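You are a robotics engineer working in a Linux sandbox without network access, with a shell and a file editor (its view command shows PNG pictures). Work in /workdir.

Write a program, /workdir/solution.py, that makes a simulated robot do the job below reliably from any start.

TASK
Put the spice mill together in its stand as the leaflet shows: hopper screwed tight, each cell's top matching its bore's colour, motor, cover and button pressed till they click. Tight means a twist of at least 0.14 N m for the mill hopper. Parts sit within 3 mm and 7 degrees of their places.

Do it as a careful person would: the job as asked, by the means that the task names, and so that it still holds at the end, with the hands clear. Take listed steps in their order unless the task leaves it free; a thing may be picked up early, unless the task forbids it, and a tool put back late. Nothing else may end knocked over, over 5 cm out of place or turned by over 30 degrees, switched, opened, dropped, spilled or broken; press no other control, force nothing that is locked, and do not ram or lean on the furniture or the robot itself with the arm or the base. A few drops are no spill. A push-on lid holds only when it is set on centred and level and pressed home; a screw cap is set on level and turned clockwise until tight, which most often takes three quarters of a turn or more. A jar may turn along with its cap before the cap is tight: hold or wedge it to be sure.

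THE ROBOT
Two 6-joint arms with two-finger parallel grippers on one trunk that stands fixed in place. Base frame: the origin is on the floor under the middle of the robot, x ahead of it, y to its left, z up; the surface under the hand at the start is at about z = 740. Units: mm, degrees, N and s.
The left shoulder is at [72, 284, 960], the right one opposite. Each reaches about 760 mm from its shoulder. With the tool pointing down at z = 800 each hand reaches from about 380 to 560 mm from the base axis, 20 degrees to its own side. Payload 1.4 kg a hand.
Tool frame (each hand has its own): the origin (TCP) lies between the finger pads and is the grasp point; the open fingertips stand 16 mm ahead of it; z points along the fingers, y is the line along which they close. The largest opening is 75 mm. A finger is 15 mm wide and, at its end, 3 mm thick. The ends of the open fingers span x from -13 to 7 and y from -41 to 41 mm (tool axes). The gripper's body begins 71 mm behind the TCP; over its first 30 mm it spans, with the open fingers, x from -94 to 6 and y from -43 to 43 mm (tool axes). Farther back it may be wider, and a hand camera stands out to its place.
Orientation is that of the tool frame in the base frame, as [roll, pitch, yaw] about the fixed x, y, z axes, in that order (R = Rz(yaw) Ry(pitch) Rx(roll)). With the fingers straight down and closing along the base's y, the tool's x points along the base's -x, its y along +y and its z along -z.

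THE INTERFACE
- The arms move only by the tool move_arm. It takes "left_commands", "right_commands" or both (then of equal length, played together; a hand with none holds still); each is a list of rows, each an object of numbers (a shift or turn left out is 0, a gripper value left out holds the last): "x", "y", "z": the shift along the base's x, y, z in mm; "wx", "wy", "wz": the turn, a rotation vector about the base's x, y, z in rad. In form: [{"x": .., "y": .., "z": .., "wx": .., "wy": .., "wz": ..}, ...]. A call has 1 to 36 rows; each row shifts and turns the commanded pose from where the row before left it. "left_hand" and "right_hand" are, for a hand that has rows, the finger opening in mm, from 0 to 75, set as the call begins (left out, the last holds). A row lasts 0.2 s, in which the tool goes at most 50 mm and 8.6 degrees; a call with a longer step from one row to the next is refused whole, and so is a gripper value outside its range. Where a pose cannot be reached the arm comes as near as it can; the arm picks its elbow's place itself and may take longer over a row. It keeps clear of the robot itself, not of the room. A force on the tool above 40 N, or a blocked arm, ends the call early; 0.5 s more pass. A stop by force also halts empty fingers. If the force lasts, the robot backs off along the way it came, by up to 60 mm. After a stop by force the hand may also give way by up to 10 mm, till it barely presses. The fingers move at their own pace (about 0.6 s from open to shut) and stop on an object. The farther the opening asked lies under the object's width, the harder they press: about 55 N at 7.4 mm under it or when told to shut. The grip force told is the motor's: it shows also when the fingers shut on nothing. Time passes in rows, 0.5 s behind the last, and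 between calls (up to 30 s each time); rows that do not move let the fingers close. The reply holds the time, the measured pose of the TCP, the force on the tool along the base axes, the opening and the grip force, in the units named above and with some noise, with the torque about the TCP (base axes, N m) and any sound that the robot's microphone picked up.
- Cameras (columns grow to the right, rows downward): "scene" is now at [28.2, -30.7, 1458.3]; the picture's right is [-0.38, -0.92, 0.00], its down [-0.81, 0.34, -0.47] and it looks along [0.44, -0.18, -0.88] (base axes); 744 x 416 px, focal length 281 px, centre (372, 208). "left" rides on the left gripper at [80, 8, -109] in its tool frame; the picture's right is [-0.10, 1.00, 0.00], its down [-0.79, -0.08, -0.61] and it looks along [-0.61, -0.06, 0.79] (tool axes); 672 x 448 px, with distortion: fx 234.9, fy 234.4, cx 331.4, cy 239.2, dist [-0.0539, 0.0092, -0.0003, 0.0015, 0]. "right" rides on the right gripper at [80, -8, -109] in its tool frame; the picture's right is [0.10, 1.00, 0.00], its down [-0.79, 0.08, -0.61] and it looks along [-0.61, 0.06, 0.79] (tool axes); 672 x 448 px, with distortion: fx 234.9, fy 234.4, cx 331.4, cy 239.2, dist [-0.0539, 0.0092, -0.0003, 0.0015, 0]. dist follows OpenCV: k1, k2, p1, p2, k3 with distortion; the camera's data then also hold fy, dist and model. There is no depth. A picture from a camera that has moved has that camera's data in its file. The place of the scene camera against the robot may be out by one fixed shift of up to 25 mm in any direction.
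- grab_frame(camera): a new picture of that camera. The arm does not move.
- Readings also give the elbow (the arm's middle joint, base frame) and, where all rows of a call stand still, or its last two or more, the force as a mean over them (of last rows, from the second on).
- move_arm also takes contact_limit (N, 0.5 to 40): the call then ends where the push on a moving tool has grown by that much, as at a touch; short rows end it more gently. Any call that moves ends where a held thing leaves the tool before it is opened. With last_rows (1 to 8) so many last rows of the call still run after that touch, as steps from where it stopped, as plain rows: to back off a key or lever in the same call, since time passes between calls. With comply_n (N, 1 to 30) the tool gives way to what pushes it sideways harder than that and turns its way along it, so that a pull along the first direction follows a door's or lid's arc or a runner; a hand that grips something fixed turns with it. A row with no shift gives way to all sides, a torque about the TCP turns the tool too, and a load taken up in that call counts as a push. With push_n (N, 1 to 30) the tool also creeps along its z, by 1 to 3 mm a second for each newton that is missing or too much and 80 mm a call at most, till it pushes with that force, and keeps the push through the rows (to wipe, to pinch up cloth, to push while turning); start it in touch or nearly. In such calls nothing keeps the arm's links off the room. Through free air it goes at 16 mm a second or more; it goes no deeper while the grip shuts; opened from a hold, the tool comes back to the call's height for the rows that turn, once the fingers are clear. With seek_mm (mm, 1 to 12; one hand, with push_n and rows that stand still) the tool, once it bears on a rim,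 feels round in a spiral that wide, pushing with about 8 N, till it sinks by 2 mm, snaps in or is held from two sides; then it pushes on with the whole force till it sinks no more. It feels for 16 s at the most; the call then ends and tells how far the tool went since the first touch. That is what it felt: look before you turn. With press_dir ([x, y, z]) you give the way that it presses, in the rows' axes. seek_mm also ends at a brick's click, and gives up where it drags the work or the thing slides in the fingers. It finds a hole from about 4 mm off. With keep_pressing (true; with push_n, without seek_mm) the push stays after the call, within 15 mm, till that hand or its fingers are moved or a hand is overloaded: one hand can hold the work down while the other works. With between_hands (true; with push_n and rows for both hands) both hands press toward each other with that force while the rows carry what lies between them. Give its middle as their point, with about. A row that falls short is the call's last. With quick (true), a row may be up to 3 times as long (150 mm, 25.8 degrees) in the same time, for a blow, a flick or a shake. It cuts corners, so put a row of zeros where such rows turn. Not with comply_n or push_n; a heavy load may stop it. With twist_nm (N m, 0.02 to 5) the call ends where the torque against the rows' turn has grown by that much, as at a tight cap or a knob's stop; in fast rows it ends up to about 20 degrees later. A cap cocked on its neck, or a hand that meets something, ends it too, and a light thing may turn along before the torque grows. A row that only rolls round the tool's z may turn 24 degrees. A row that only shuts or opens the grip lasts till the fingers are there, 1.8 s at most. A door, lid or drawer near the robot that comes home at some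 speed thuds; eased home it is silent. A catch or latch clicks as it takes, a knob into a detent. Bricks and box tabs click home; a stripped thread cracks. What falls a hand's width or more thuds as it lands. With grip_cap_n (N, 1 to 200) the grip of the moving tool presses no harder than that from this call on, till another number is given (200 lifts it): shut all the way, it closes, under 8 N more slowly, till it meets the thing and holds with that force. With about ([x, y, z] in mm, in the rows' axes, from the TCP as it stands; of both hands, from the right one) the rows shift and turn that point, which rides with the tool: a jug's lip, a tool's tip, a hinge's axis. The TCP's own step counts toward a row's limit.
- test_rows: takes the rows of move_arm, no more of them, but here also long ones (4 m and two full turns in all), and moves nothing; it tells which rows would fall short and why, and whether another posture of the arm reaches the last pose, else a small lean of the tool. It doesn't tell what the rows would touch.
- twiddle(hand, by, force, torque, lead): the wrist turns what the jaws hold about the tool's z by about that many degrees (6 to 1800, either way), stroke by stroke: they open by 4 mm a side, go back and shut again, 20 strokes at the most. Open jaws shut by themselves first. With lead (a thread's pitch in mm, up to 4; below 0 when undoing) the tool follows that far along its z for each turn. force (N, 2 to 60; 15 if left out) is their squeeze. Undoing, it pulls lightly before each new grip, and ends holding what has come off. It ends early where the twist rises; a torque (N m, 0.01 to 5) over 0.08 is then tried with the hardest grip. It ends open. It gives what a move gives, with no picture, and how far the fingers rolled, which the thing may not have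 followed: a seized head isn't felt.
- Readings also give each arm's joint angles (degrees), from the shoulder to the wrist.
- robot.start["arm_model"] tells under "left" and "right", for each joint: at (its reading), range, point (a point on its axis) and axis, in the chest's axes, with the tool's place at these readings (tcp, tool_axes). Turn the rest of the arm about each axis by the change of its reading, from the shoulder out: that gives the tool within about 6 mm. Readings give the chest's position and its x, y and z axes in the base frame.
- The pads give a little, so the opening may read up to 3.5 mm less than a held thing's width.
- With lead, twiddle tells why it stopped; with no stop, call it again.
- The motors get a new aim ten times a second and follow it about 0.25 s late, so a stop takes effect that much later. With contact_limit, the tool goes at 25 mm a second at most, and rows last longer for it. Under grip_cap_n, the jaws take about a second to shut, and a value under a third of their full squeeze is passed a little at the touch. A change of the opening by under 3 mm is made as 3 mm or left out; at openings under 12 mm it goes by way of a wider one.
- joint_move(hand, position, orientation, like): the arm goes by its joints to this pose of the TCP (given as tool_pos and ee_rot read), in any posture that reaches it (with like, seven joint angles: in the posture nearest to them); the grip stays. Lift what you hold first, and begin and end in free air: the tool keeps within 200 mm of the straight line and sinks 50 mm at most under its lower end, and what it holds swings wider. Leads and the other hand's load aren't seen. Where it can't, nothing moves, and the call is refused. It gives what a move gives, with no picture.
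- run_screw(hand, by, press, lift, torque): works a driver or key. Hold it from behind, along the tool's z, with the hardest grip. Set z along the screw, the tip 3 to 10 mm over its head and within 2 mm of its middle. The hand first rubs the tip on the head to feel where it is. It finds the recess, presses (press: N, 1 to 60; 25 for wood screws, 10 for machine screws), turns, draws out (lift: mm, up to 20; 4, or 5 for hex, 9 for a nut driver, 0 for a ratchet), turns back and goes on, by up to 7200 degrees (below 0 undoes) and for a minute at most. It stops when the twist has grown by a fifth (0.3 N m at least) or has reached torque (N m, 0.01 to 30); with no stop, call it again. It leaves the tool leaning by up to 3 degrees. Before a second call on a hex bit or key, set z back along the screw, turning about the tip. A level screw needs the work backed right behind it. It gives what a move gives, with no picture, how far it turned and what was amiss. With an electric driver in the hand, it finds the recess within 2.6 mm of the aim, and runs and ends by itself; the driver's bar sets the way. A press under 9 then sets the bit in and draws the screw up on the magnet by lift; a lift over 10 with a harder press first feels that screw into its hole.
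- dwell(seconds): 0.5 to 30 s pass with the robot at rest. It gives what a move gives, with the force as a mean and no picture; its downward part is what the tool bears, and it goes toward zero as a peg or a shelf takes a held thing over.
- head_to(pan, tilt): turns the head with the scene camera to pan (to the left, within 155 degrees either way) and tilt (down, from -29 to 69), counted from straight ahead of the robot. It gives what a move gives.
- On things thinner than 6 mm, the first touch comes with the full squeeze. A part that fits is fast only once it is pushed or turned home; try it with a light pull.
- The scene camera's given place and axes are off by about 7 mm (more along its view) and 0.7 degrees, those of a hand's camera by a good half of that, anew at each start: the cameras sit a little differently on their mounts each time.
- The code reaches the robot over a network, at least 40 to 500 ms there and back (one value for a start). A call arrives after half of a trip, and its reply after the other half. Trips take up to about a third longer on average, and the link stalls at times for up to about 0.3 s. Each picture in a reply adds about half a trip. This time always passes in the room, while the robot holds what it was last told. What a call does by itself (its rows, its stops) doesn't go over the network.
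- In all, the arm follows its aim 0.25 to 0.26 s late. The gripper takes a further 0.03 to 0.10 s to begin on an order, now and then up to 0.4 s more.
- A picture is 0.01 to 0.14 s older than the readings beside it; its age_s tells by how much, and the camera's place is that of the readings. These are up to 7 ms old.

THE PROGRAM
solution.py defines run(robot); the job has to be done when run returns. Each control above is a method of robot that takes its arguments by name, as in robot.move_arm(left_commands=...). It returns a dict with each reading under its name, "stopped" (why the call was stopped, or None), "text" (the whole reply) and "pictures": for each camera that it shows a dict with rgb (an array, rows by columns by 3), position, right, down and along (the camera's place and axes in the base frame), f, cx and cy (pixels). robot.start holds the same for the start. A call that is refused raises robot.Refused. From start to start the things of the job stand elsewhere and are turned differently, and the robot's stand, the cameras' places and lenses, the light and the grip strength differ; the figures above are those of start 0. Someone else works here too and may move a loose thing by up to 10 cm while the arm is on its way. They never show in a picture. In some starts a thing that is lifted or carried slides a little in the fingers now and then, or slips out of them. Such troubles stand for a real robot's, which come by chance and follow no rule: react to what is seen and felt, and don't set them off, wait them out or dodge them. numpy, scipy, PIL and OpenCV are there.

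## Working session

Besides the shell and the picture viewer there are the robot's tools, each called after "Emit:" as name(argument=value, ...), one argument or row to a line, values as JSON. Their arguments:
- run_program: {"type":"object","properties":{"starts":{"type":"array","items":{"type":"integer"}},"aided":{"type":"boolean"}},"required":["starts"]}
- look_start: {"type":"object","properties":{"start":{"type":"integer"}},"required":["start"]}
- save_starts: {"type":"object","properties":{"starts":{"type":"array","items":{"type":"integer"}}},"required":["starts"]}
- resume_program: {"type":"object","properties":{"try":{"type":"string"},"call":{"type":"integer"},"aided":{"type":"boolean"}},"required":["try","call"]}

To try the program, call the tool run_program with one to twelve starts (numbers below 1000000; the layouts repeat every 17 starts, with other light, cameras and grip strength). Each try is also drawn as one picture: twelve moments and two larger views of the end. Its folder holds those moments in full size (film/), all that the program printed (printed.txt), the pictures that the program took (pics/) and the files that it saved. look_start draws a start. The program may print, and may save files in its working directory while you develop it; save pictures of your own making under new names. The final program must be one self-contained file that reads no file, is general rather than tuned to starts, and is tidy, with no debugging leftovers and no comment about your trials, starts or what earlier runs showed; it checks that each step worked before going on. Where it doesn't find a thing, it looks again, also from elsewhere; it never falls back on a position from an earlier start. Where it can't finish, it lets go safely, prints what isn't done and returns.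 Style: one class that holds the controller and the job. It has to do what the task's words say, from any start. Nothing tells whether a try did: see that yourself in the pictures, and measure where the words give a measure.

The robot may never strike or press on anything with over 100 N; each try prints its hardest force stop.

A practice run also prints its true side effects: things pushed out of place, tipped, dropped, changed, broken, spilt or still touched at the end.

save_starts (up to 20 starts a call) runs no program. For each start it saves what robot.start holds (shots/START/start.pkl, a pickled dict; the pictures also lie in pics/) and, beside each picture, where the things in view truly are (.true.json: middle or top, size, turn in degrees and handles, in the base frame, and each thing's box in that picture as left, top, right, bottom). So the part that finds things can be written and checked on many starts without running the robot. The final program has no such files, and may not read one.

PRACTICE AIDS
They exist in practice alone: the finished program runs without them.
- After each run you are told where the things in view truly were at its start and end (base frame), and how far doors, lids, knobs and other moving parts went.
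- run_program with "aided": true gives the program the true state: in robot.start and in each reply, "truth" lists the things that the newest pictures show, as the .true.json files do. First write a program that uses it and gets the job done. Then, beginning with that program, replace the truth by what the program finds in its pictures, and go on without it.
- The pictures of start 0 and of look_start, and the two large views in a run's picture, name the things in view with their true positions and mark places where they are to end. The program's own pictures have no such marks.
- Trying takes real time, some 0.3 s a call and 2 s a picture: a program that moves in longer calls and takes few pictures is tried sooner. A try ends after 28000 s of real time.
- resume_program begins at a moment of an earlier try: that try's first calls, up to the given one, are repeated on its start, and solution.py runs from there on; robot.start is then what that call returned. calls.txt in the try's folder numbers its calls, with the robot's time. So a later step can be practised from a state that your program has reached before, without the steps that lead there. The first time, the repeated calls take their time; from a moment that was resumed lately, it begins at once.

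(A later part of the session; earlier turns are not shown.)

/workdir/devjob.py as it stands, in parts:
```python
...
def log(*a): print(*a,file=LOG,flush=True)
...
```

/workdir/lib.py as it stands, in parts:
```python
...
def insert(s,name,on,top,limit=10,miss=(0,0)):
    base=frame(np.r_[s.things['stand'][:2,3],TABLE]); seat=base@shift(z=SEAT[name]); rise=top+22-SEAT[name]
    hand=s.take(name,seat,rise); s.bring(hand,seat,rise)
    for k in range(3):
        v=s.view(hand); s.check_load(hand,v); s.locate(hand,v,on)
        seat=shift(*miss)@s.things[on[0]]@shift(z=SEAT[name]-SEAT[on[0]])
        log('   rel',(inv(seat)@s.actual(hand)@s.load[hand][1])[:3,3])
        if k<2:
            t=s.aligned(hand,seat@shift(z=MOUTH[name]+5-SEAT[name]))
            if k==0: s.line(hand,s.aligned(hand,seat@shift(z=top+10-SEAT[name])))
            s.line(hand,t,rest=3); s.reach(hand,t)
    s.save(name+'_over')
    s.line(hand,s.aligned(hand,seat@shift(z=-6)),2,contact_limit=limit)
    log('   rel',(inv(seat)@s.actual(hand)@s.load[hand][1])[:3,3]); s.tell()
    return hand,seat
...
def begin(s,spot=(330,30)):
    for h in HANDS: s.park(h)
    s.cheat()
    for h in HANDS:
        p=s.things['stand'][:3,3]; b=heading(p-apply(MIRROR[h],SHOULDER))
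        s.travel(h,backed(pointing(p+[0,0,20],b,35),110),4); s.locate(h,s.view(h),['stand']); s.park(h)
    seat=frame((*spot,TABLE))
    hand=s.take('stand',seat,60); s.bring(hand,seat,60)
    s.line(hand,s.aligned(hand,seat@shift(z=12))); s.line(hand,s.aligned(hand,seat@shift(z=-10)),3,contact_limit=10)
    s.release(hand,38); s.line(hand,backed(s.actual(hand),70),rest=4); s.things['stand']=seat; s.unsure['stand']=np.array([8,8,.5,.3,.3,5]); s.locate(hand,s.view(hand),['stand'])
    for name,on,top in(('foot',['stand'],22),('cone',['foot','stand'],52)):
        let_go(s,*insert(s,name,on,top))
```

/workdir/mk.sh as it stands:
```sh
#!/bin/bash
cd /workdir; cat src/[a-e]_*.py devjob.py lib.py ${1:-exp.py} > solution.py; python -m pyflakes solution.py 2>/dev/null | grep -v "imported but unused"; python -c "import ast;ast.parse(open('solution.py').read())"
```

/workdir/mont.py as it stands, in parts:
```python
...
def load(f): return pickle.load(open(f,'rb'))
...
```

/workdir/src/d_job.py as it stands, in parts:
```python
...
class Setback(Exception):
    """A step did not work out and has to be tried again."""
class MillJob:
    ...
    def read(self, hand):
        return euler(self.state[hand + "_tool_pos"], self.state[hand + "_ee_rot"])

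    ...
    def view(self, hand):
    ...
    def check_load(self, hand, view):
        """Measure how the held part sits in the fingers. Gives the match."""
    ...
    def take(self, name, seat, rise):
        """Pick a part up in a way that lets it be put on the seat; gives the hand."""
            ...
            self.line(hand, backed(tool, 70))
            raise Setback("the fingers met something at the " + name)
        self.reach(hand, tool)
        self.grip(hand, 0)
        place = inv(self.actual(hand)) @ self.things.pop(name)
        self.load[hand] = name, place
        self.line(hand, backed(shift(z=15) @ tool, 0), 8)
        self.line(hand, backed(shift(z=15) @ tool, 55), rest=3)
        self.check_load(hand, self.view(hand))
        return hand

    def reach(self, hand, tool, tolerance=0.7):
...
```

View /workdir/tmp/a.png

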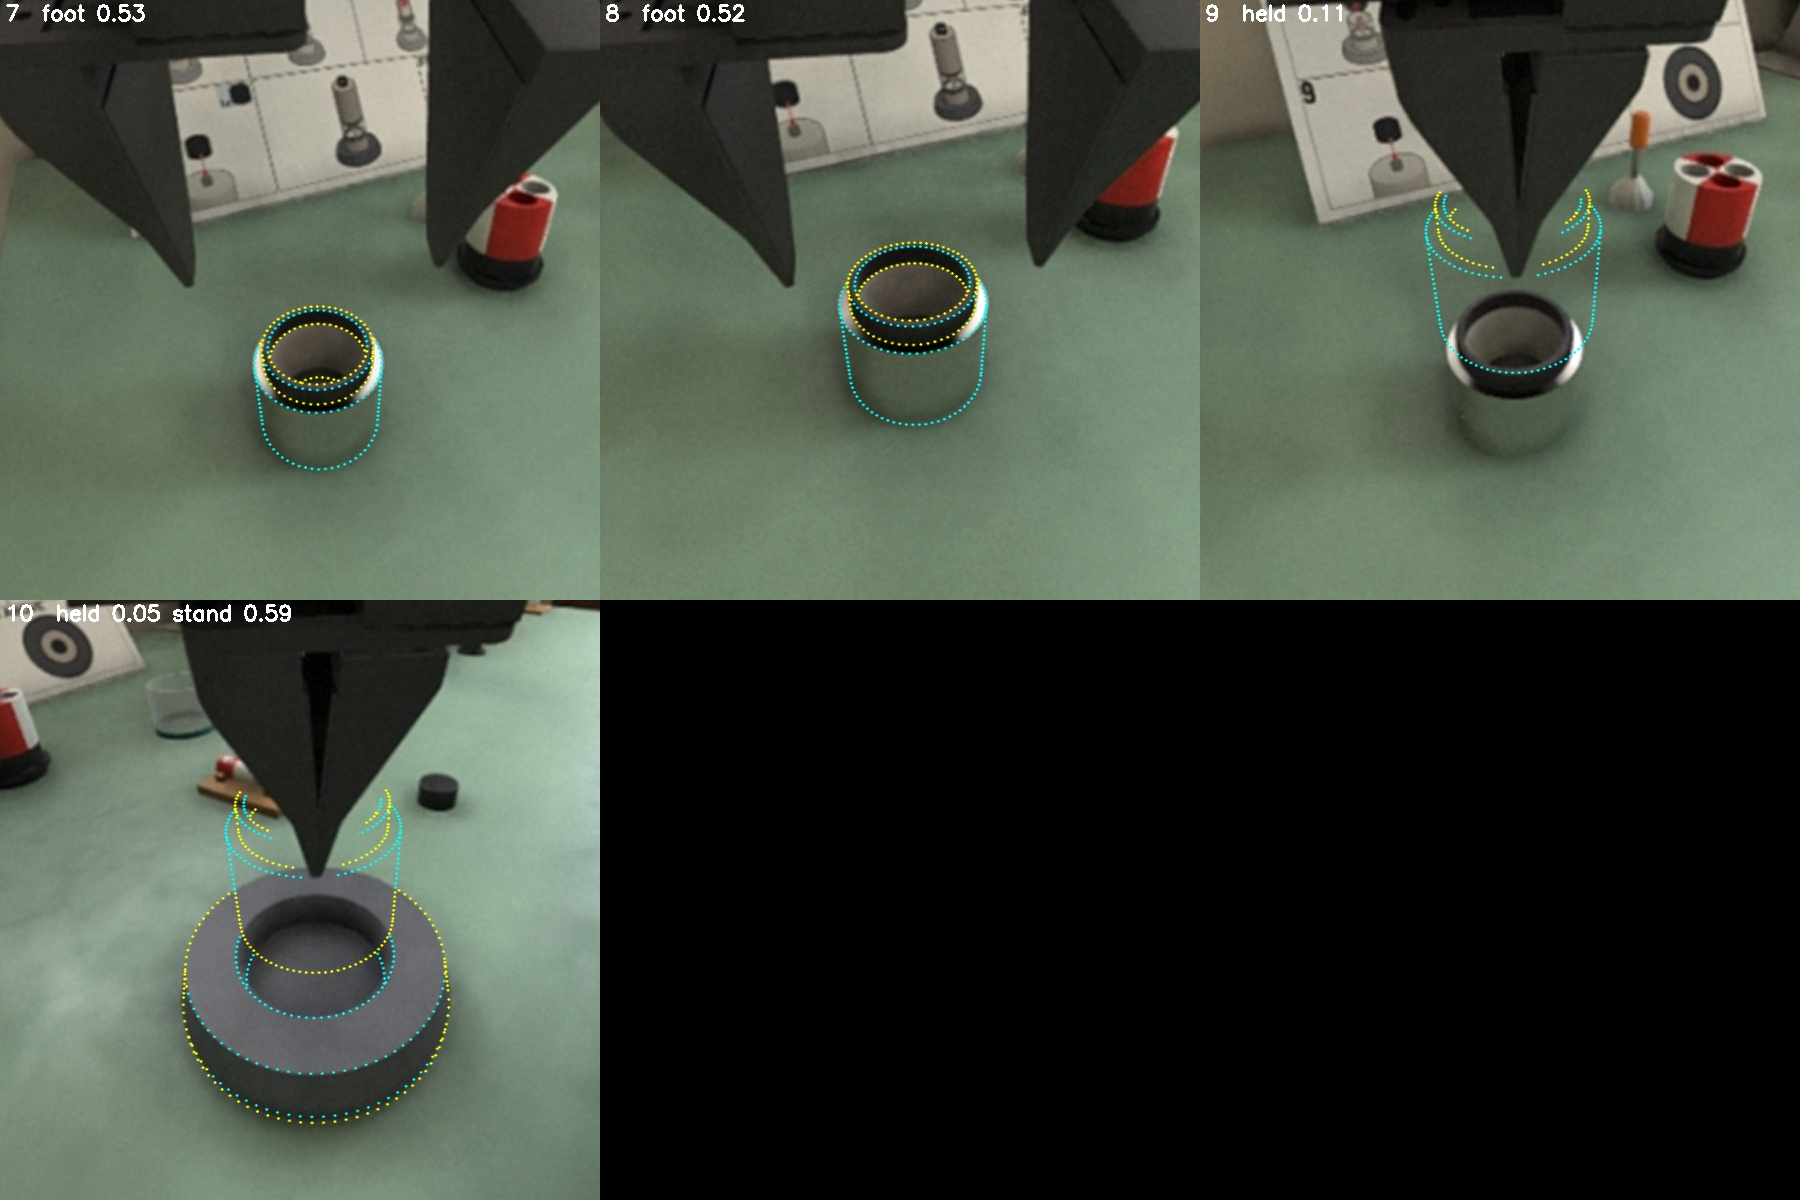

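```bash
cd /workdir && python - <<'E'
s=open('src/d_job.py').read()
s=s.replace('''        self.check_load(hand, self.view(hand))
        return hand
''','''        if self.check_load(hand, self.view(hand)) < 0.33:
            self.things[name], self.load[hand] = tool @ place, None
            raise Setback("the " + name + " is not in the fingers")
        return hand
''')
open('src/d_job.py','w').write(s)
s=open('lib.py').read()
s=s.replace("hand=s.take(name,seat,rise)","hand=take(s,name,seat,rise)").replace("hand=s.take('stand'","hand=take(s,'stand'")
s+='''def take(s,name,seat,rise):
    for k in range(3):
        try: return s.take(name,seat,rise)
        except Setback as e:
            log('SETBACK',e); s.unsure[name]=np.array([10,10,.5,.3,.3,15])
    raise Setback('gave up')
'''
open('lib.py','w').write(s)
E
./mk.sh
```

```text
(no output)
```

Emit:
run_program(
  starts=[10],
  aided=true,
)

```text
start 10: the program ran to its end; ended at 204 s after 123 calls; force stops 0; side effects: none; picture: runs/011_start10/film.png
truly, at the start (base frame, mm): mill stand middle [470.0, 41.0, 751.0], turned 109.0 degrees; mill foot middle [566.0, 154.0, 762.0], turned -81.0 degrees; grinding cone middle [678.0, 6.0, 773.0], turned -16.0 degrees; battery cell middle [446.0, -65.0, 755.0], turned -85.0 degrees; battery cell middle [449.0, -98.0, 755.0], turned -85.0 degrees; battery cell middle [452.0, -132.0, 755.0], turned -85.0 degrees; battery cell middle [454.0, -166.0, 755.0], turned -85.0 degrees; mill hopper middle [569.0, -117.0, 760.0], turned 89.0 degrees; motor unit middle [608.0, 11.0, 769.0], turned 109.0 degrees; mill cover middle [595.0, -222.0, 765.0], turned -119.0 degrees; mill button middle [344.0, -121.0, 747.0], turned 76.0 degrees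; drive spindle middle [450.0, -483.0, 777.0], turned -90.0 degrees; food pusher middle [450.0, -619.0, 767.0], turned -90.0 degrees; paddle knob middle [450.0, -550.0, 748.0], turned 180.0 degrees; whipping paddle middle [480.0, -385.0, 769.0], turned -75.0 degrees; processor base middle [575.0, -571.0, 807.0], turned -90.0 degrees
truly, at the end (base frame, mm): mill stand middle [327.0, 31.0, 751.0], turned 100.0 degrees; mill foot middle [327.0, 32.0, 770.0], turned -113.0 degrees; grinding cone middle [326.0, 32.0, 793.0], turned -51.0 degrees; battery cell middle [446.0, -65.0, 755.0], turned -85.0 degrees; battery cell middle [449.0, -98.0, 755.0], turned -85.0 degrees; battery cell middle [452.0, -132.0, 755.0], turned -85.0 degrees; battery cell middle [454.0, -166.0, 755.0], turned -85.0 degrees; mill hopper middle [327.0, 32.0, 809.0], turned 71.0 degrees; motor unit middle [608.0, 11.0, 769.0], turned 109.0 degrees; mill cover middle [595.0, -222.0, 765.0], turned -119.0 degrees; mill button middle [344.0, -121.0, 747.0], turned 76.0 degrees; cell rest middle [450.0, -115.0, 747.0], turned -85.0 degrees; drive spindle middle [450.0, -483.0, 777.0], turned -90.0 degrees; food pusher middle [450.0, -619.0, 767.0], turned -90.0 degrees; paddle knob middle [450.0, -550.0, 748.0], turned 180.0 degrees
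saved foot_over 53; saved foot 59; saved cone_over 86; saved cone 92; saved hopper_over 117; saved hopper 123;
```

```bash
cd /workdir && d=$(ls -d runs/* | tail -1); grep SETBACK $d/log.txt; sed -n '/SAVED hopper_over/,$p' $d/log.txt | sed 's/; cell.*; hopper/; hopper/; s/; motor.*//' | cut -c1-260; grep -B12 'SAVED hopper_over' $d/log.txt | grep -v '^#'
```

```text
SAVED hopper_over call 117
#118 t199.1  {'left_commands': 11, 'contact_limit': 10} [323.6 32.3 818.3] [179.0 43.5 122.3] F[-1.0 1.7 2.0] T[0.0 0.03 0.03] g49.8/51.1 stopped in row 7 (left hand): the force on the tool changed by as much as was asked; the commanded pose now lies on the ro
   rel [-0.7 -0.7  5.9]
#119 grab scene pic 31
TRUTH  stand [327.0, 31.0, 751.0] t0 y100.0; foot [327.0, 31.0, 771.0] t3 y-113.0; cone [328.0, 30.0, 794.0] t3 y-47.0; hopper [327.0, 29.0, 810.0] t3 y71.0
#120 t200.5  {'left_commands': 1, 'left_hand': 75.0} [323.6 32.2 818.4] [178.9 43.5 122.3] F[-0.09 0.26 -0.03] T[0.0 -0.02 0.03] g74.9/0.1
#121 t203.0  {'left_commands': 9} [309.3 55.0 881.2] [178.9 43.5 122.7] F[-0.27 -0.15 -0.82] T[-0.01 -0.06 0.03] g74.9/0.1
#122 grab left pic 32
   locate ['hopper'] m 0.47 moved [ 0.8  2.4 -0.1] axis [-0.3  0.3 57.3] truth [327.0, 32.0, 809.0] tilt 0 yaw 71.0 est-truth [ 2.3  2.4 -0.3] err [ 0.9  2.9 -1.7 -0.1 -0.3  1.1]
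#123 grab scene pic 33
TRUTH hopper stand [327.0, 31.0, 751.0] t0 y100.0; foot [327.0, 32.0, 770.0] t0 y-113.0; cone [326.0, 32.0, 793.0] t0 y-51.0; hopper [327.0, 32.0, 809.0] t0 y71.0
SAVED hopper call 123
   load hopper m 0.57 change [ 0.2 -0.1 -0.3  0.1 -0.  -0.1] axis [ 0.2 -0.3 57.3] truth [327.0, 26.0, 816.0] tilt 2 yaw 71.0 est-truth [ 2.1  4.9 -0.4]
   locate ['foot', 'stand', 'cone'] m 0.42 moved [ 0.6  1.5 -0. ] axis [-0.  -0.3 57.3] truth [327.0, 31.0, 770.0] tilt 0 yaw -111.0 est-truth [ 1.9  0.5 -1.2] err [ 1.2  4.7 -2.  -1.  -0.4  0.5]
   rel [ 1.5  0.5 12.9]
   load hopper m 0.58 change [-0.  -0.   0.1 -0.1  0.   0.1] axis [-0.2 -0.5 57.3] truth [328.0, 28.0, 817.0] tilt 2 yaw 71.0 est-truth [ 1.6  3.4 -0.7]
   locate ['foot', 'stand', 'cone'] m 0.43 moved [ 0.  -0.2  0.1] axis [-0.  -0.3 57.3] truth [327.0, 31.0, 770.0] tilt 0 yaw -111.0 est-truth [ 1.9  0.3 -1.1] err [ 1.2  4.7 -2.2 -1.  -0.4  1.1]
   rel [-0.8  0.5 13.3]
SAVED hopper_over call 117
```

```bash
cd /workdir && ls && cat mk.sh && cat src/a_geo.py src/b_vis.py
```

```text
base.py
cal.py
calf.py
cals.py
dev.py
devjob.py
exp.py
kin.py
lib.py
mk.sh
mont.py
pics
runs
sh.py
shots
solution.py
src
start0
tmp
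#!/bin/bash
cd /workdir; cat src/[a-e]_*.py devjob.py lib.py ${1:-exp.py} > solution.py; python -m pyflakes solution.py 2>/dev/null | grep -v "imported but unused"; python -c "import ast;ast.parse(open('solution.py').read())"
import cv2
import numpy as np
from scipy.spatial.transform import Rotation

HANDS = ("left", "right")
TABLE = 740.0
UP = np.array([0.0, 0.0, 1.0])
inv = np.linalg.inv
norm = np.linalg.norm


# ---------------------------------------------------------------- frames (4 x 4, mm and degrees)

def frame(position=(0, 0, 0), axes=np.eye(3)):
    result = np.eye(4)
    result[:3, :3], result[:3, 3] = axes, position
    return result


def shift(x=0.0, y=0.0, z=0.0):
    return frame((x, y, z))


def turn(x=0.0, y=0.0, z=0.0):
    """The turn given by a rotation vector."""
    return frame(axes=cv2.Rodrigues(np.radians([float(x), float(y), float(z)]))[0])


def euler(position, angles):
    return frame(position, Rotation.from_euler("xyz", angles, degrees=True).as_matrix())


def apply(pose, points):
    """Points carried by a pose, or by each of a stack of poses."""
    turned = np.asarray(points, float) @ np.swapaxes(pose[..., :3, :3], -1, -2)
    return turned + (pose[:3, 3] if pose.ndim == 2 else pose[..., None, :3, 3])


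def unit(vectors):
    return vectors / np.maximum(norm(vectors, axis=-1, keepdims=True), 1e-9)


def offset(start, end):
    """Shift and rotation vector that lead from one pose to another, in base axes."""
    rotation = Rotation.from_matrix(end[:3, :3] @ start[:3, :3].T)
    return np.r_[end[:3, 3] - start[:3, 3], rotation.as_rotvec(degrees=True)]


def moved(pose, step, pivot=None):
    """A pose shifted by step[:3] and turned by step[3:] about its origin or a pivot."""
    spin, result = Rotation.from_rotvec(step[..., 3:], degrees=True).as_matrix(), np.array(pose)
    result[..., :3, :3] = spin @ pose[..., :3, :3]
    result[..., :3, 3] += step[..., :3]
    if pivot is not None:
        result[:3, 3] += (spin - np.eye(3)) @ (pose[:3, 3] - pivot)
    return result


def swing(start, end):
    """The shortest rotation vector from one direction to another."""
    across = np.cross(start, end)
    return unit(across) * np.degrees(np.arctan2(norm(across), start @ end))


def angle(one, other):
    return np.degrees(np.arctan2(norm(np.cross(one, other)), one @ other))


def heading(vector):
    return np.degrees(np.arctan2(vector[1], vector[0]))


def pointing(position, yaw=0.0, pitch=0.0, roll=0.0):
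    """A tool pose with the fingers down, leaning by pitch towards the direction yaw."""
    return frame(position) @ turn(z=yaw) @ turn(y=180 - pitch) @ turn(z=roll)


# ---------------------------------------------------------------- the arms

MIRROR = {"right": np.eye(4), "left": np.diag([1.0, -1, 1, 1])}
SHOULDER = np.array([60.0, -300, 960])
LINKS = (((0, 0, 0), 2), ((20, 0, 0), 1), ((0, 0, 264), 1), ((-60, 0, 245), 1), ((0, 0, 74), 0), ((0, 35.35, 0), 1))
FLANGE = shift(44, 130.95, 0) @ turn(x=-90)
LOWEST = np.array([-148, -88, 20, -88, 2, -118])
HIGHEST = np.array([173, 118, 175, 88, 178, 118])


def chain(hand, joints):
    """The frames of the six joints and of the tool, for a set of joint angles or a stack of them."""
    joints = np.radians(joints)
    pose, frames = frame(SHOULDER), []
    for index, (link, axis) in enumerate(LINKS):
        step, one, other = np.tile(frame(link), (*joints.shape[:-1], 1, 1)), (axis + 1) % 3, (axis + 2) % 3
        step[..., one, one] = step[..., other, other] = np.cos(joints[..., index])
        step[..., other, one], step[..., one, other] = np.sin(joints[..., index]), -np.sin(joints[..., index])
        pose = pose @ step
        frames.append(pose)
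    return MIRROR[hand] @ np.stack(frames + [pose @ FLANGE], -3) @ MIRROR[hand]


def tool_at(hand, joints):
    return chain(hand, joints)[..., -1, :, :]


def joints_for(hand, tool):
    """Joint angles for a tool pose or a stack of them; the elbow is past its limit where the arm is too short."""
    tool = MIRROR[hand] @ tool @ MIRROR[hand] @ inv(FLANGE)
    axes = tool[..., :3, :3]
    x, y, z = np.moveaxis(tool[..., :3, 3] - 35.35 * axes[..., 1] - SHOULDER, -1, 0)
    base = np.arctan2(y, x)
    cos, sin = np.cos(base), np.sin(base)
    ahead = cos * axes[..., 0, 1] + sin * axes[..., 1, 1]
    side = cos[..., None] * axes[..., 1, :] - sin[..., None] * axes[..., 0, :]
    slope = np.arctan2(ahead, axes[..., 2, 1])
    r, z = np.hypot(x, y) - 20 - 74 * np.sin(slope), z - 74 * np.cos(slope)
    fore = np.hypot(60, 245)
    stretch = (r * r + z * z - 264 ** 2 - fore ** 2) / (2 * 264 * fore)
    bend = np.arccos(np.clip(stretch, -1, 1))
    upper = np.arctan2(r, z) - np.arctan2(fore * np.sin(bend), 264 + fore * np.cos(bend))
    elbow = bend + np.arctan2(60, 245) - np.clip(stretch - 1, 0, 0.3)
    wrist = (slope - upper - elbow + np.pi) % (2 * np.pi) - np.pi
    return np.degrees(np.stack([base, upper, elbow, wrist, np.arccos(np.clip(side[..., 1], -1, 1)),
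                                np.arctan2(side[..., 0], -side[..., 2])], -1))


def slack(hand, tool):
    """Degrees left to the nearest joint limit; negative out of reach."""
    joints = joints_for(hand, tool)
    return np.minimum(joints - LOWEST, HIGHEST - joints).min(-1)


def jacobian(hand, tool):
    """How the tool shifts and turns for each degree of each joint."""
    frames = chain(hand, joints_for(hand, tool))
    axes = np.stack([frames[..., index, :3, axis] for index, (_, axis) in enumerate(LINKS)], -2)
    levers = frames[..., 6:, :3, 3] - frames[..., :6, :3, 3]
    return np.swapaxes(np.concatenate([np.radians(np.cross(axes, levers)), axes], -1), -1, -2)


def error_map(hand, tool):
    """The error of a read tool pose per unit of six joint offsets and of six local shifts and turns."""
    usual = jacobian(hand, MIRROR[hand] @ pointing((430, -50, 800), 35) @ MIRROR[hand])
    by_joints = jacobian(hand, tool) - usual * np.repeat([1, 0], 3)[:, None]
    return np.concatenate([by_joints, np.broadcast_to(np.eye(6), by_joints.shape)], -1)


# ---------------------------------------------------------------- the parts

COLOURS = {
    "table": (105, 130, 105), "black": (35, 35, 37), "grey": (80, 78, 82), "white": (200, 195, 180),
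    "red": (160, 35, 30), "orange": (200, 110, 40), "teal": (15, 70, 65), "steel": (135, 135, 125),
    "clear": (130, 145, 130), "quarters": (0, 0, 0), "pale": (125, 120, 108), "maroon": (85, 12, 10),
}
MATERIAL = {name: index for index, name in enumerate(COLOURS)}
PALETTE = np.array(list(COLOURS.values()), float)
VAGUE = [MATERIAL[name] for name in ("table", "steel", "clear")]

# Turned outlines: radius, height and the material from there to the next point.
PROFILES = {
    "stand": [(0, 0, "grey"), (50, 0, "grey"), (50, 4, "grey"), (46.2, 22, "grey"), (28.45, 22, "grey"),
              (26.05, 8, "grey"), (0, 8, "grey")],
    "foot": [(0, 0, "steel"), (25.5, 0, "steel"), (25.5, 36, "steel"), (21.9, 36, "black"), (21.9, 44, "black"),
             (19.5, 44, "black"), (19.5, 36, "steel"), (15.5, 6, "grey"), (0, 6, "grey")],
    "cone": [(0, 0, "white"), (15, 0, "white"), (15, 4, "white"), (5.5, 21, "white"), (3, 21, "steel"),
             (3, 44, "orange"), (6, 44, "orange"), (6, 63, "orange"), (4.6, 66, "orange"), (0, 66, "orange")],
    "hopper": [(22.15, 0, "clear"), (25.1, 0, "teal"), (25.1, 5.8, "clear"), (25, 40, "clear"),
               (22.15, 40, "clear")],
    "motor": [(0, 0, "black"), (20.7, 0, "black"), (20.7, 5, "black"), (24.5, 5, "black"), (24.5, 10, "black"),
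              (22.2, 10, "black"), (22.2, 24, "quarters"), (22.2, 58, "quarters"), (0, 58, "quarters")],
    "cell": [(0, 0, "steel"), (6.95, 0, "white"), (6.95, 33.8, "red"), (6.95, 48.85, "red"), (2.2, 48.85, "steel"),
             (2.2, 50, "steel"), (0, 50, "steel")],
    "cover": [(0, 72, "steel"), (24.3, 72, "steel"), (24.3, 0, "steel"), (25.5, 0, "steel"), (25.5, 73.7, "steel"),
              (3.9, 73.7, "black"), (3.9, 82, "black"), (0, 82, "black")],
    "button": [(0, 0, "black"), (12, 0, "black"), (12, 13.6, "black"), (0, 14, "black")],
}
OUTLINES = {name: np.array([point[:2] for point in points], float) for name, points in PROFILES.items()}
SKINS = {name: np.array([MATERIAL[point[2]] for point in points]) for name, points in PROFILES.items()}
RADIUS = {name: outline[:, 0].max() for name, outline in OUTLINES.items()}
HEIGHT = {name: outline[:, 1].max() for name, outline in OUTLINES.items()}
BORE_RADIUS = 7.8
BORES = 11.9 * np.array([[1, 0], [-1, 0], [0, 1], [0, -1]])     # in the motor's frame: two red, two white


def cast(bodies, eye, rays):
    """Distance and material of the first opaque surface on each ray; bodies are (name, pose) pairs."""
    nearest, material = np.full(len(rays), np.inf), np.zeros(len(rays), int)
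    for name, pose in bodies:
        origin, along = apply(inv(pose), eye), rays @ pose[:3, :3]
        solid = np.flatnonzero(SKINS[name][:-1] != MATERIAL["clear"])
        (r0, z0), (r1, z1) = OUTLINES[name][solid].T, OUTLINES[name][solid + 1].T
        z1 = z1 + 1e-3 * (z1 == z0)
        slope = (r1 - r0) / (z1 - z0)
        radius, growth = r0 + slope * (origin[2] - z0), slope * along[:, 2:]
        a = (along[:, :2] ** 2).sum(1)[:, None] - growth ** 2
        b = (along[:, :2] @ origin[:2])[:, None] - radius * growth
        with np.errstate(all="ignore"):
            root = np.sqrt(b * b - a * (origin[:2] @ origin[:2] - radius ** 2))
            reach = np.stack([(-b - root) / a, (root - b) / a])
            share = (origin[2] + reach * along[:, 2:] - z0) / (z1 - z0)
            reach = np.where((share >= 0) & (share <= 1) & (reach > 0), reach, np.inf).min(0)
        first = np.flatnonzero(reach.min(1) < nearest)
        nearest[first], skin = reach[first].min(1), SKINS[name][solid[reach[first].argmin(1)]]
        if name == "motor":
            spot = origin[:2] + nearest[first, None] * along[first, :2]
            red = abs(spot[:, 0]) > abs(spot[:, 1])
            bore = norm(spot[:, None] - BORES, axis=2).min(1) < BORE_RADIUS
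            shades = np.array([MATERIAL[shade] for shade in ("white", "red", "pale", "maroon")])
            skin = np.where(skin == MATERIAL["quarters"], shades[red + 2 * bore], skin)
        material[first] = skin
    return nearest, material


def wire(name, eye, pitch):
    """Points and tangents, about pitch apart, on a part's rims and on its silhouette as seen from eye."""
    points, tangents = [], []

    def ring(radius, height, centre=(0, 0)):
        angles = np.linspace(0, 2 * np.pi, int(np.clip(2 * np.pi * radius / pitch, 6, 90)), endpoint=False)
        points.append(np.c_[centre + radius * np.c_[np.cos(angles), np.sin(angles)], np.full(len(angles), height)])
        tangents.append(np.c_[-np.sin(angles), np.cos(angles), 0 * angles])

    def line(bearing, low, high):
        ends = np.array([[r * np.cos(bearing), r * np.sin(bearing), z] for r, z in (low, high)])
        count = int(min(norm(ends[1] - ends[0]) / pitch, 30))
        points.append(ends[0] + (np.arange(count)[:, None] + 0.5) / max(count, 1) * (ends[1] - ends[0]))
        tangents.append(np.tile(unit(ends[1] - ends[0]), (count, 1)))

    outline, skin = OUTLINES[name], SKINS[name]
    for radius, height in outline[outline[:, 0] > 0]:
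        ring(radius, height)
    for low, high in zip(outline, outline[1:]):
        if high[1] - low[1] > 2:
            touch = (low[0] + (high[0] - low[0]) / (high[1] - low[1]) * (eye[2] - low[1])) / max(norm(eye[:2]), 1e-6)
            for side in (-1, 1) if abs(touch) < 1 else ():
                line(np.arctan2(eye[1], eye[0]) + side * np.arccos(touch), low, high)
    if name == "motor":
        for quarter, centre in enumerate(BORES):
            ring(BORE_RADIUS, HEIGHT[name], centre)
            line((quarter + 0.5) * np.pi / 2, outline[-3], outline[-2])
            line((quarter + 0.5) * np.pi / 2, (11, HEIGHT[name]), outline[-2])
    return np.vstack(points), np.vstack(tangents)


# ---------------------------------------------------------------- pictures

FINGER = np.array([[-47.1, 1.8, -31.7], [-5.9, -0.2, 15.45], [6.8, 0, 16.1], [6.46, 2.86, 16.26],
                   [6.6, 7.5, -10.55], [6.9, 23.9, -50.6], [8, 26, -62], [-75, 3, -62]])
PALM = np.array([[x, y, z] for x in (-94, 8) for y in (-46, 46) for z in (-62, -75)], float)


def finger(gap, side):
    return (FINGER + [0, gap / 2, 0]) * [1, side, 1]


def camera_pose(picture):
    axes = np.c_[picture["right"], picture["down"], picture["along"]]
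    return frame(picture["position"], Rotation.from_matrix(axes).as_matrix())


class View:
    """A picture with its camera's pose, in which the outlines of known parts are matched."""

    def __init__(self, picture, pose):
        self.pose, self.eye = pose, pose[:3, 3]
        self.rgb = np.asarray(picture["rgb"], np.float32)
        self.focal = np.array([picture["f"], picture.get("fy", picture["f"])])
        self.centre = np.array([picture["cx"], picture["cy"]])
        self.lens = np.array(picture.get("dist", np.zeros(5)), float)
        self.size = np.array(self.rgb.shape[1::-1])
        self.rgb *= 115 / np.clip(np.median(self.rgb.mean(2)), 50, 160)
        self.sharp = cv2.GaussianBlur(self.rgb, (0, 0), 0.7)
        self.blind = np.ones(self.rgb.shape[:2], np.uint8)
        self.blind[3:-3, 3:-3] = 0

    def project(self, points):
        local = (points - self.eye) @ self.pose[:3, :3]
        x, y = np.moveaxis(local[..., :2] / np.maximum(local[..., 2:], 5), -1, 0)
        k1, k2, p1, p2, _ = self.lens
        r = np.minimum(x * x + y * y, 6)
        gain = 1 + k1 * r + k2 * r * r
        bent = np.stack([x * gain + 2 * p1 * x * y + p2 * (r + 2 * x * x),
                         y * gain + 2 * p2 * x * y + p1 * (r + 2 * y * y)], -1)
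        return self.centre + self.focal * bent

    def rays(self, pixels):
        flat = ((np.reshape(pixels, (-1, 1, 2)) - self.centre) / self.focal).astype(float)
        flat = cv2.undistortPoints(flat, np.eye(3), self.lens)[:, 0]
        return unit(np.c_[flat, np.ones(len(flat))]) @ self.pose[:3, :3].T

    def cells(self, pixels):
        """Row and column indices of pixels, kept inside the picture."""
        whole = np.clip(np.rint(pixels), 0, self.size - 1).astype(int)
        return whole[..., 1], whole[..., 0]

    def sees(self, points):
        return (self.blind[self.cells(self.project(points))] == 0) & ((points - self.eye) @ self.pose[:3, 2] > 20)

    def hide(self, points, margin=2):
        """Mark the convex hull of points as not to be used."""
        hull = cv2.convexHull(np.rint(np.clip(self.project(points), -2000, 2000)).astype(np.int32))
        cv2.fillConvexPoly(self.blind, hull, 1)
        cv2.polylines(self.blind, [hull], True, 1, 2 * margin)

    def normals(self, points, tangents):
        pixels = self.project(points)
        return pixels, unit(self.project(points + 0.05 * tangents) - pixels)[:, ::-1] * [-1, 1]

    def edges(self, bodies, others=(), spacing=3.0):
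        """Visible edge points of bodies, their pixels and normals, and the colour step expected across each."""
        points, tangents = [], []
        for name, pose in bodies:
            eye = apply(inv(pose), self.eye)
            spots, ways = wire(name, eye, spacing * norm(eye - [0, 0, HEIGHT[name] / 2]) / self.focal[0])
            points.append(apply(pose, spots))
            tangents.append(ways @ pose[:3, :3].T)
        points, tangents, scene = np.vstack(points), np.vstack(tangents), [*bodies, *others]
        sight = points - self.eye
        shown = self.sees(points) & (cast(scene, self.eye, unit(sight))[0] > norm(sight, axis=1) - 0.7)
        points = points[shown]
        pixels, normals = self.normals(points, tangents[shown])
        if not len(points):
            return points, pixels, normals, points
        before, after = (cast(scene, self.eye, self.rays(pixels + side * normals))[1] for side in (-1.2, 1.2))
        step = PALETTE[after] - PALETTE[before]
        step[np.isin(before, VAGUE) & np.isin(after, VAGUE)] = 0
        return points, pixels, normals, step

    @staticmethod
    def response(gradient, step):
        """How strongly colour gradients answer to the steps expected there."""
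        size = np.sqrt((gradient ** 2).sum(-1))
        return np.where(step.any(-1), np.maximum((gradient * unit(step)).sum(-1), 0.25 * size), 0.7 * size)

    def nearest_edges(self, pixels, normals, step, span):
        """For each point, the offset along its normal to the likeliest edge, and that edge's strength (0 to 1)."""
        offsets = np.arange(-np.ceil(2 * span) - 1, np.ceil(2 * span) + 1.1, 0.5)
        spots = (pixels[:, None] + normals[:, None] * offsets[:, None]).astype(np.float32)
        colours = cv2.remap(self.sharp, spots[..., 0], spots[..., 1], cv2.INTER_CUBIC, None, cv2.BORDER_REPLICATE)
        rise = self.response(colours[:, 2:] - colours[:, :-2], step[:, None])
        left, middle, right = rise[:, :-2], rise[:, 1:-1], rise[:, 2:]
        strength = middle ** 2 / (middle ** 2 + 8 ** 2) * (middle >= left) * (middle > right)
        place = offsets[2:-2] + 0.25 * np.clip((left - right) / np.minimum(left - 2 * middle + right, -1e-6), -1, 1)
        best = np.arange(len(pixels)), (strength * np.exp(-0.5 * (place / span) ** 2)).argmax(1)
        return place[best], strength[best]

    def candidates(self, points, normals, step, shifts, count):
        """The few well separated shifts of edge points that fit the picture best."""
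        soft = cv2.GaussianBlur(self.rgb, (0, 0), 1.3)
        across, down = (cv2.Sobel(soft, cv2.CV_32F, *order) / 8 for order in ((1, 0), (0, 1)))
        some = slice(None, None, len(points) // 150 + 1)
        points, normals, step = points[some], normals[some].astype(np.float32), step[some].astype(np.float32)
        weight, scores = np.where(step.any(1), 1, 0.6), []
        for part in np.array_split(shifts, len(shifts) // 2000 + 1):
            at = self.cells(self.project(points + part[:, None]))
            rise = self.response(across[at] * normals[:, :1] + down[at] * normals[:, 1:], step)
            scores.append(np.where(self.blind[at], 0.3, rise / (rise + 7)) @ weight)
        scores, best = np.concatenate(scores), []
        spots = points.mean(0) + shifts
        size = np.ptp(self.project(points), axis=0).max() / 2
        places = np.c_[self.project(spots), 2 * size * np.log(norm(spots - self.eye, axis=1))]
        for _ in range(count):
            best.append(shifts[scores.argmax()])
            scores[norm(places - places[scores.argmax()], axis=1) < 4] = -1
        return best

    def grid(self, point, spread):
        """Shifts of a point that cover a position covariance in steps of about two pixels."""
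        distance = norm(point - self.eye)
        sight = (point - self.eye) / distance
        side = unit(np.cross(self.pose[:3, 1], sight))
        axes, steps = np.array([side, np.cross(sight, side), sight]), distance / self.focal[0] * np.array([2, 2, 10])
        counts = np.minimum(2.7 * np.sqrt(np.diag(axes @ spread @ axes.T)) / steps, 40).astype(int)
        shifts = np.stack(np.meshgrid(*(np.arange(-n, n + 1) for n in counts)), -1).reshape(-1, 3) * steps @ axes
        wider = spread + axes.T @ np.diag(steps ** 2 / 16) @ axes
        return shifts[((shifts @ inv(wider)) * shifts).sum(1) < 8]

    def slopes(self, points, normals, pivot):
        """How edge points move along their normals as their body shifts and turns about a pivot."""
        pixels = self.project(points)
        slope = np.stack([((self.project(points + 0.01 * axis) - pixels) * normals).sum(1) for axis in np.eye(3)], 1)
        return 100 * np.c_[slope, np.radians(np.cross(points - pivot, slope))]

    def refine(self, group, start, guess, pivot, prior, others, spans):
        """Pull a group of parts from a start onto the nearest edges: pose, match (0 to 1), merit, covariance."""
        pose, local = start, apply(inv(guess), pivot)
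        for span in spans:
            points, pixels, normals, step = self.edges([(name, pose @ place) for name, place in group], others)
            if len(points) < 10:
                return pose, 0.0, -1.0, inv(prior)
            miss, strength = self.nearest_edges(pixels, normals, step, span)
            slopes, trust = self.slopes(points, normals, apply(pose, local)), np.where(step.any(1), 1, 0.5)
            gone = offset(guess @ frame(local), pose @ frame(local))
            noise, change = max(0.45 * span, 0.4), np.zeros(6)
            for _ in range(4):
                rest = miss - slopes @ change
                weight = strength * trust / (noise ** 2 + rest ** 2) / 2
                information = slopes.T * weight @ slopes + prior
                change = np.linalg.solve(information, slopes.T @ (weight * miss) - prior @ gone)
            pose = moved(pose, change, apply(pose, local))
        match = (strength * np.exp(-0.5 * (rest / 0.8) ** 2)) @ trust / trust.sum()
        return pose, match, match - 0.004 * gone @ prior @ gone, inv(information)

    def fit(self, group, guess, spread, others=(), tries=6):
        """The pose of a rigid group of (name, pose in the group) near a guess, whose covariance is spread."""
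        pivot = np.mean([apply(guess @ place, [0, 0, HEIGHT[name] / 2]) for name, place in group], 0)
        points, _, normals, step = self.edges([(name, guess @ place) for name, place in group], others)
        if len(points) < 10:
            return guess, 0.0, spread
        prior = inv(spread)
        starts = self.candidates(points, normals, step, self.grid(pivot, spread[:3, :3]), tries)
        fits = [self.refine(group, frame(start) @ guess, guess, pivot, prior, others, (3, 2, 1.5, 1))
                for start in starts]
        pose, match, _, spread = self.refine(group, max(fits, key=lambda fit: fit[2])[0], guess, pivot, prior,
                                             others, (1, 0.8))
        return pose, match, spread

    def calibrate(self, gap):
        """The pose of a hand's camera in its tool frame, from the outline of the fingers."""
        points, tangents = [], []
        for side in (-1, 1):
            corners = finger(gap, side)
            for low, high, count in zip(corners, corners[1:], (16, 3, 1, 8, 14)):
                points.append(low + np.linspace(0.1, 1, count + 2)[1:-1, None] * (high - low))
                tangents.append(np.tile(unit(high - low), (count, 1)))
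        points, tangents = np.vstack(points), np.vstack(tangents)
        axes, step = self.pose[:3, :3], np.zeros_like(points)
        spread = axes @ np.diag([4.0, 4, 8]) ** 2 @ axes.T
        shifts = np.vstack([self.grid(points.mean(0), spread) + axes @ [x, y, z]
                            for x in (0, 0.6) for y in (0, 0.6) for z in (-2, 0, 2)])
        error = self.candidates(points, self.normals(points, tangents)[1], step, shifts, 1)[0]
        for span in (1.5, 1, 1, 0.8):
            pixels, normals = self.normals(points + error, tangents)
            miss, strength = self.nearest_edges(pixels, normals, step, span)
            slopes = self.slopes(points + error, normals, self.eye)[:, :3]
            weight = strength / (0.15 * span ** 2 + miss ** 2)
            error = error + np.linalg.solve(slopes.T * weight @ slopes + inv(spread), slopes.T @ (weight * miss))
        return frame(-error) @ self.pose, np.mean(strength * np.exp(-0.5 * miss ** 2))
```

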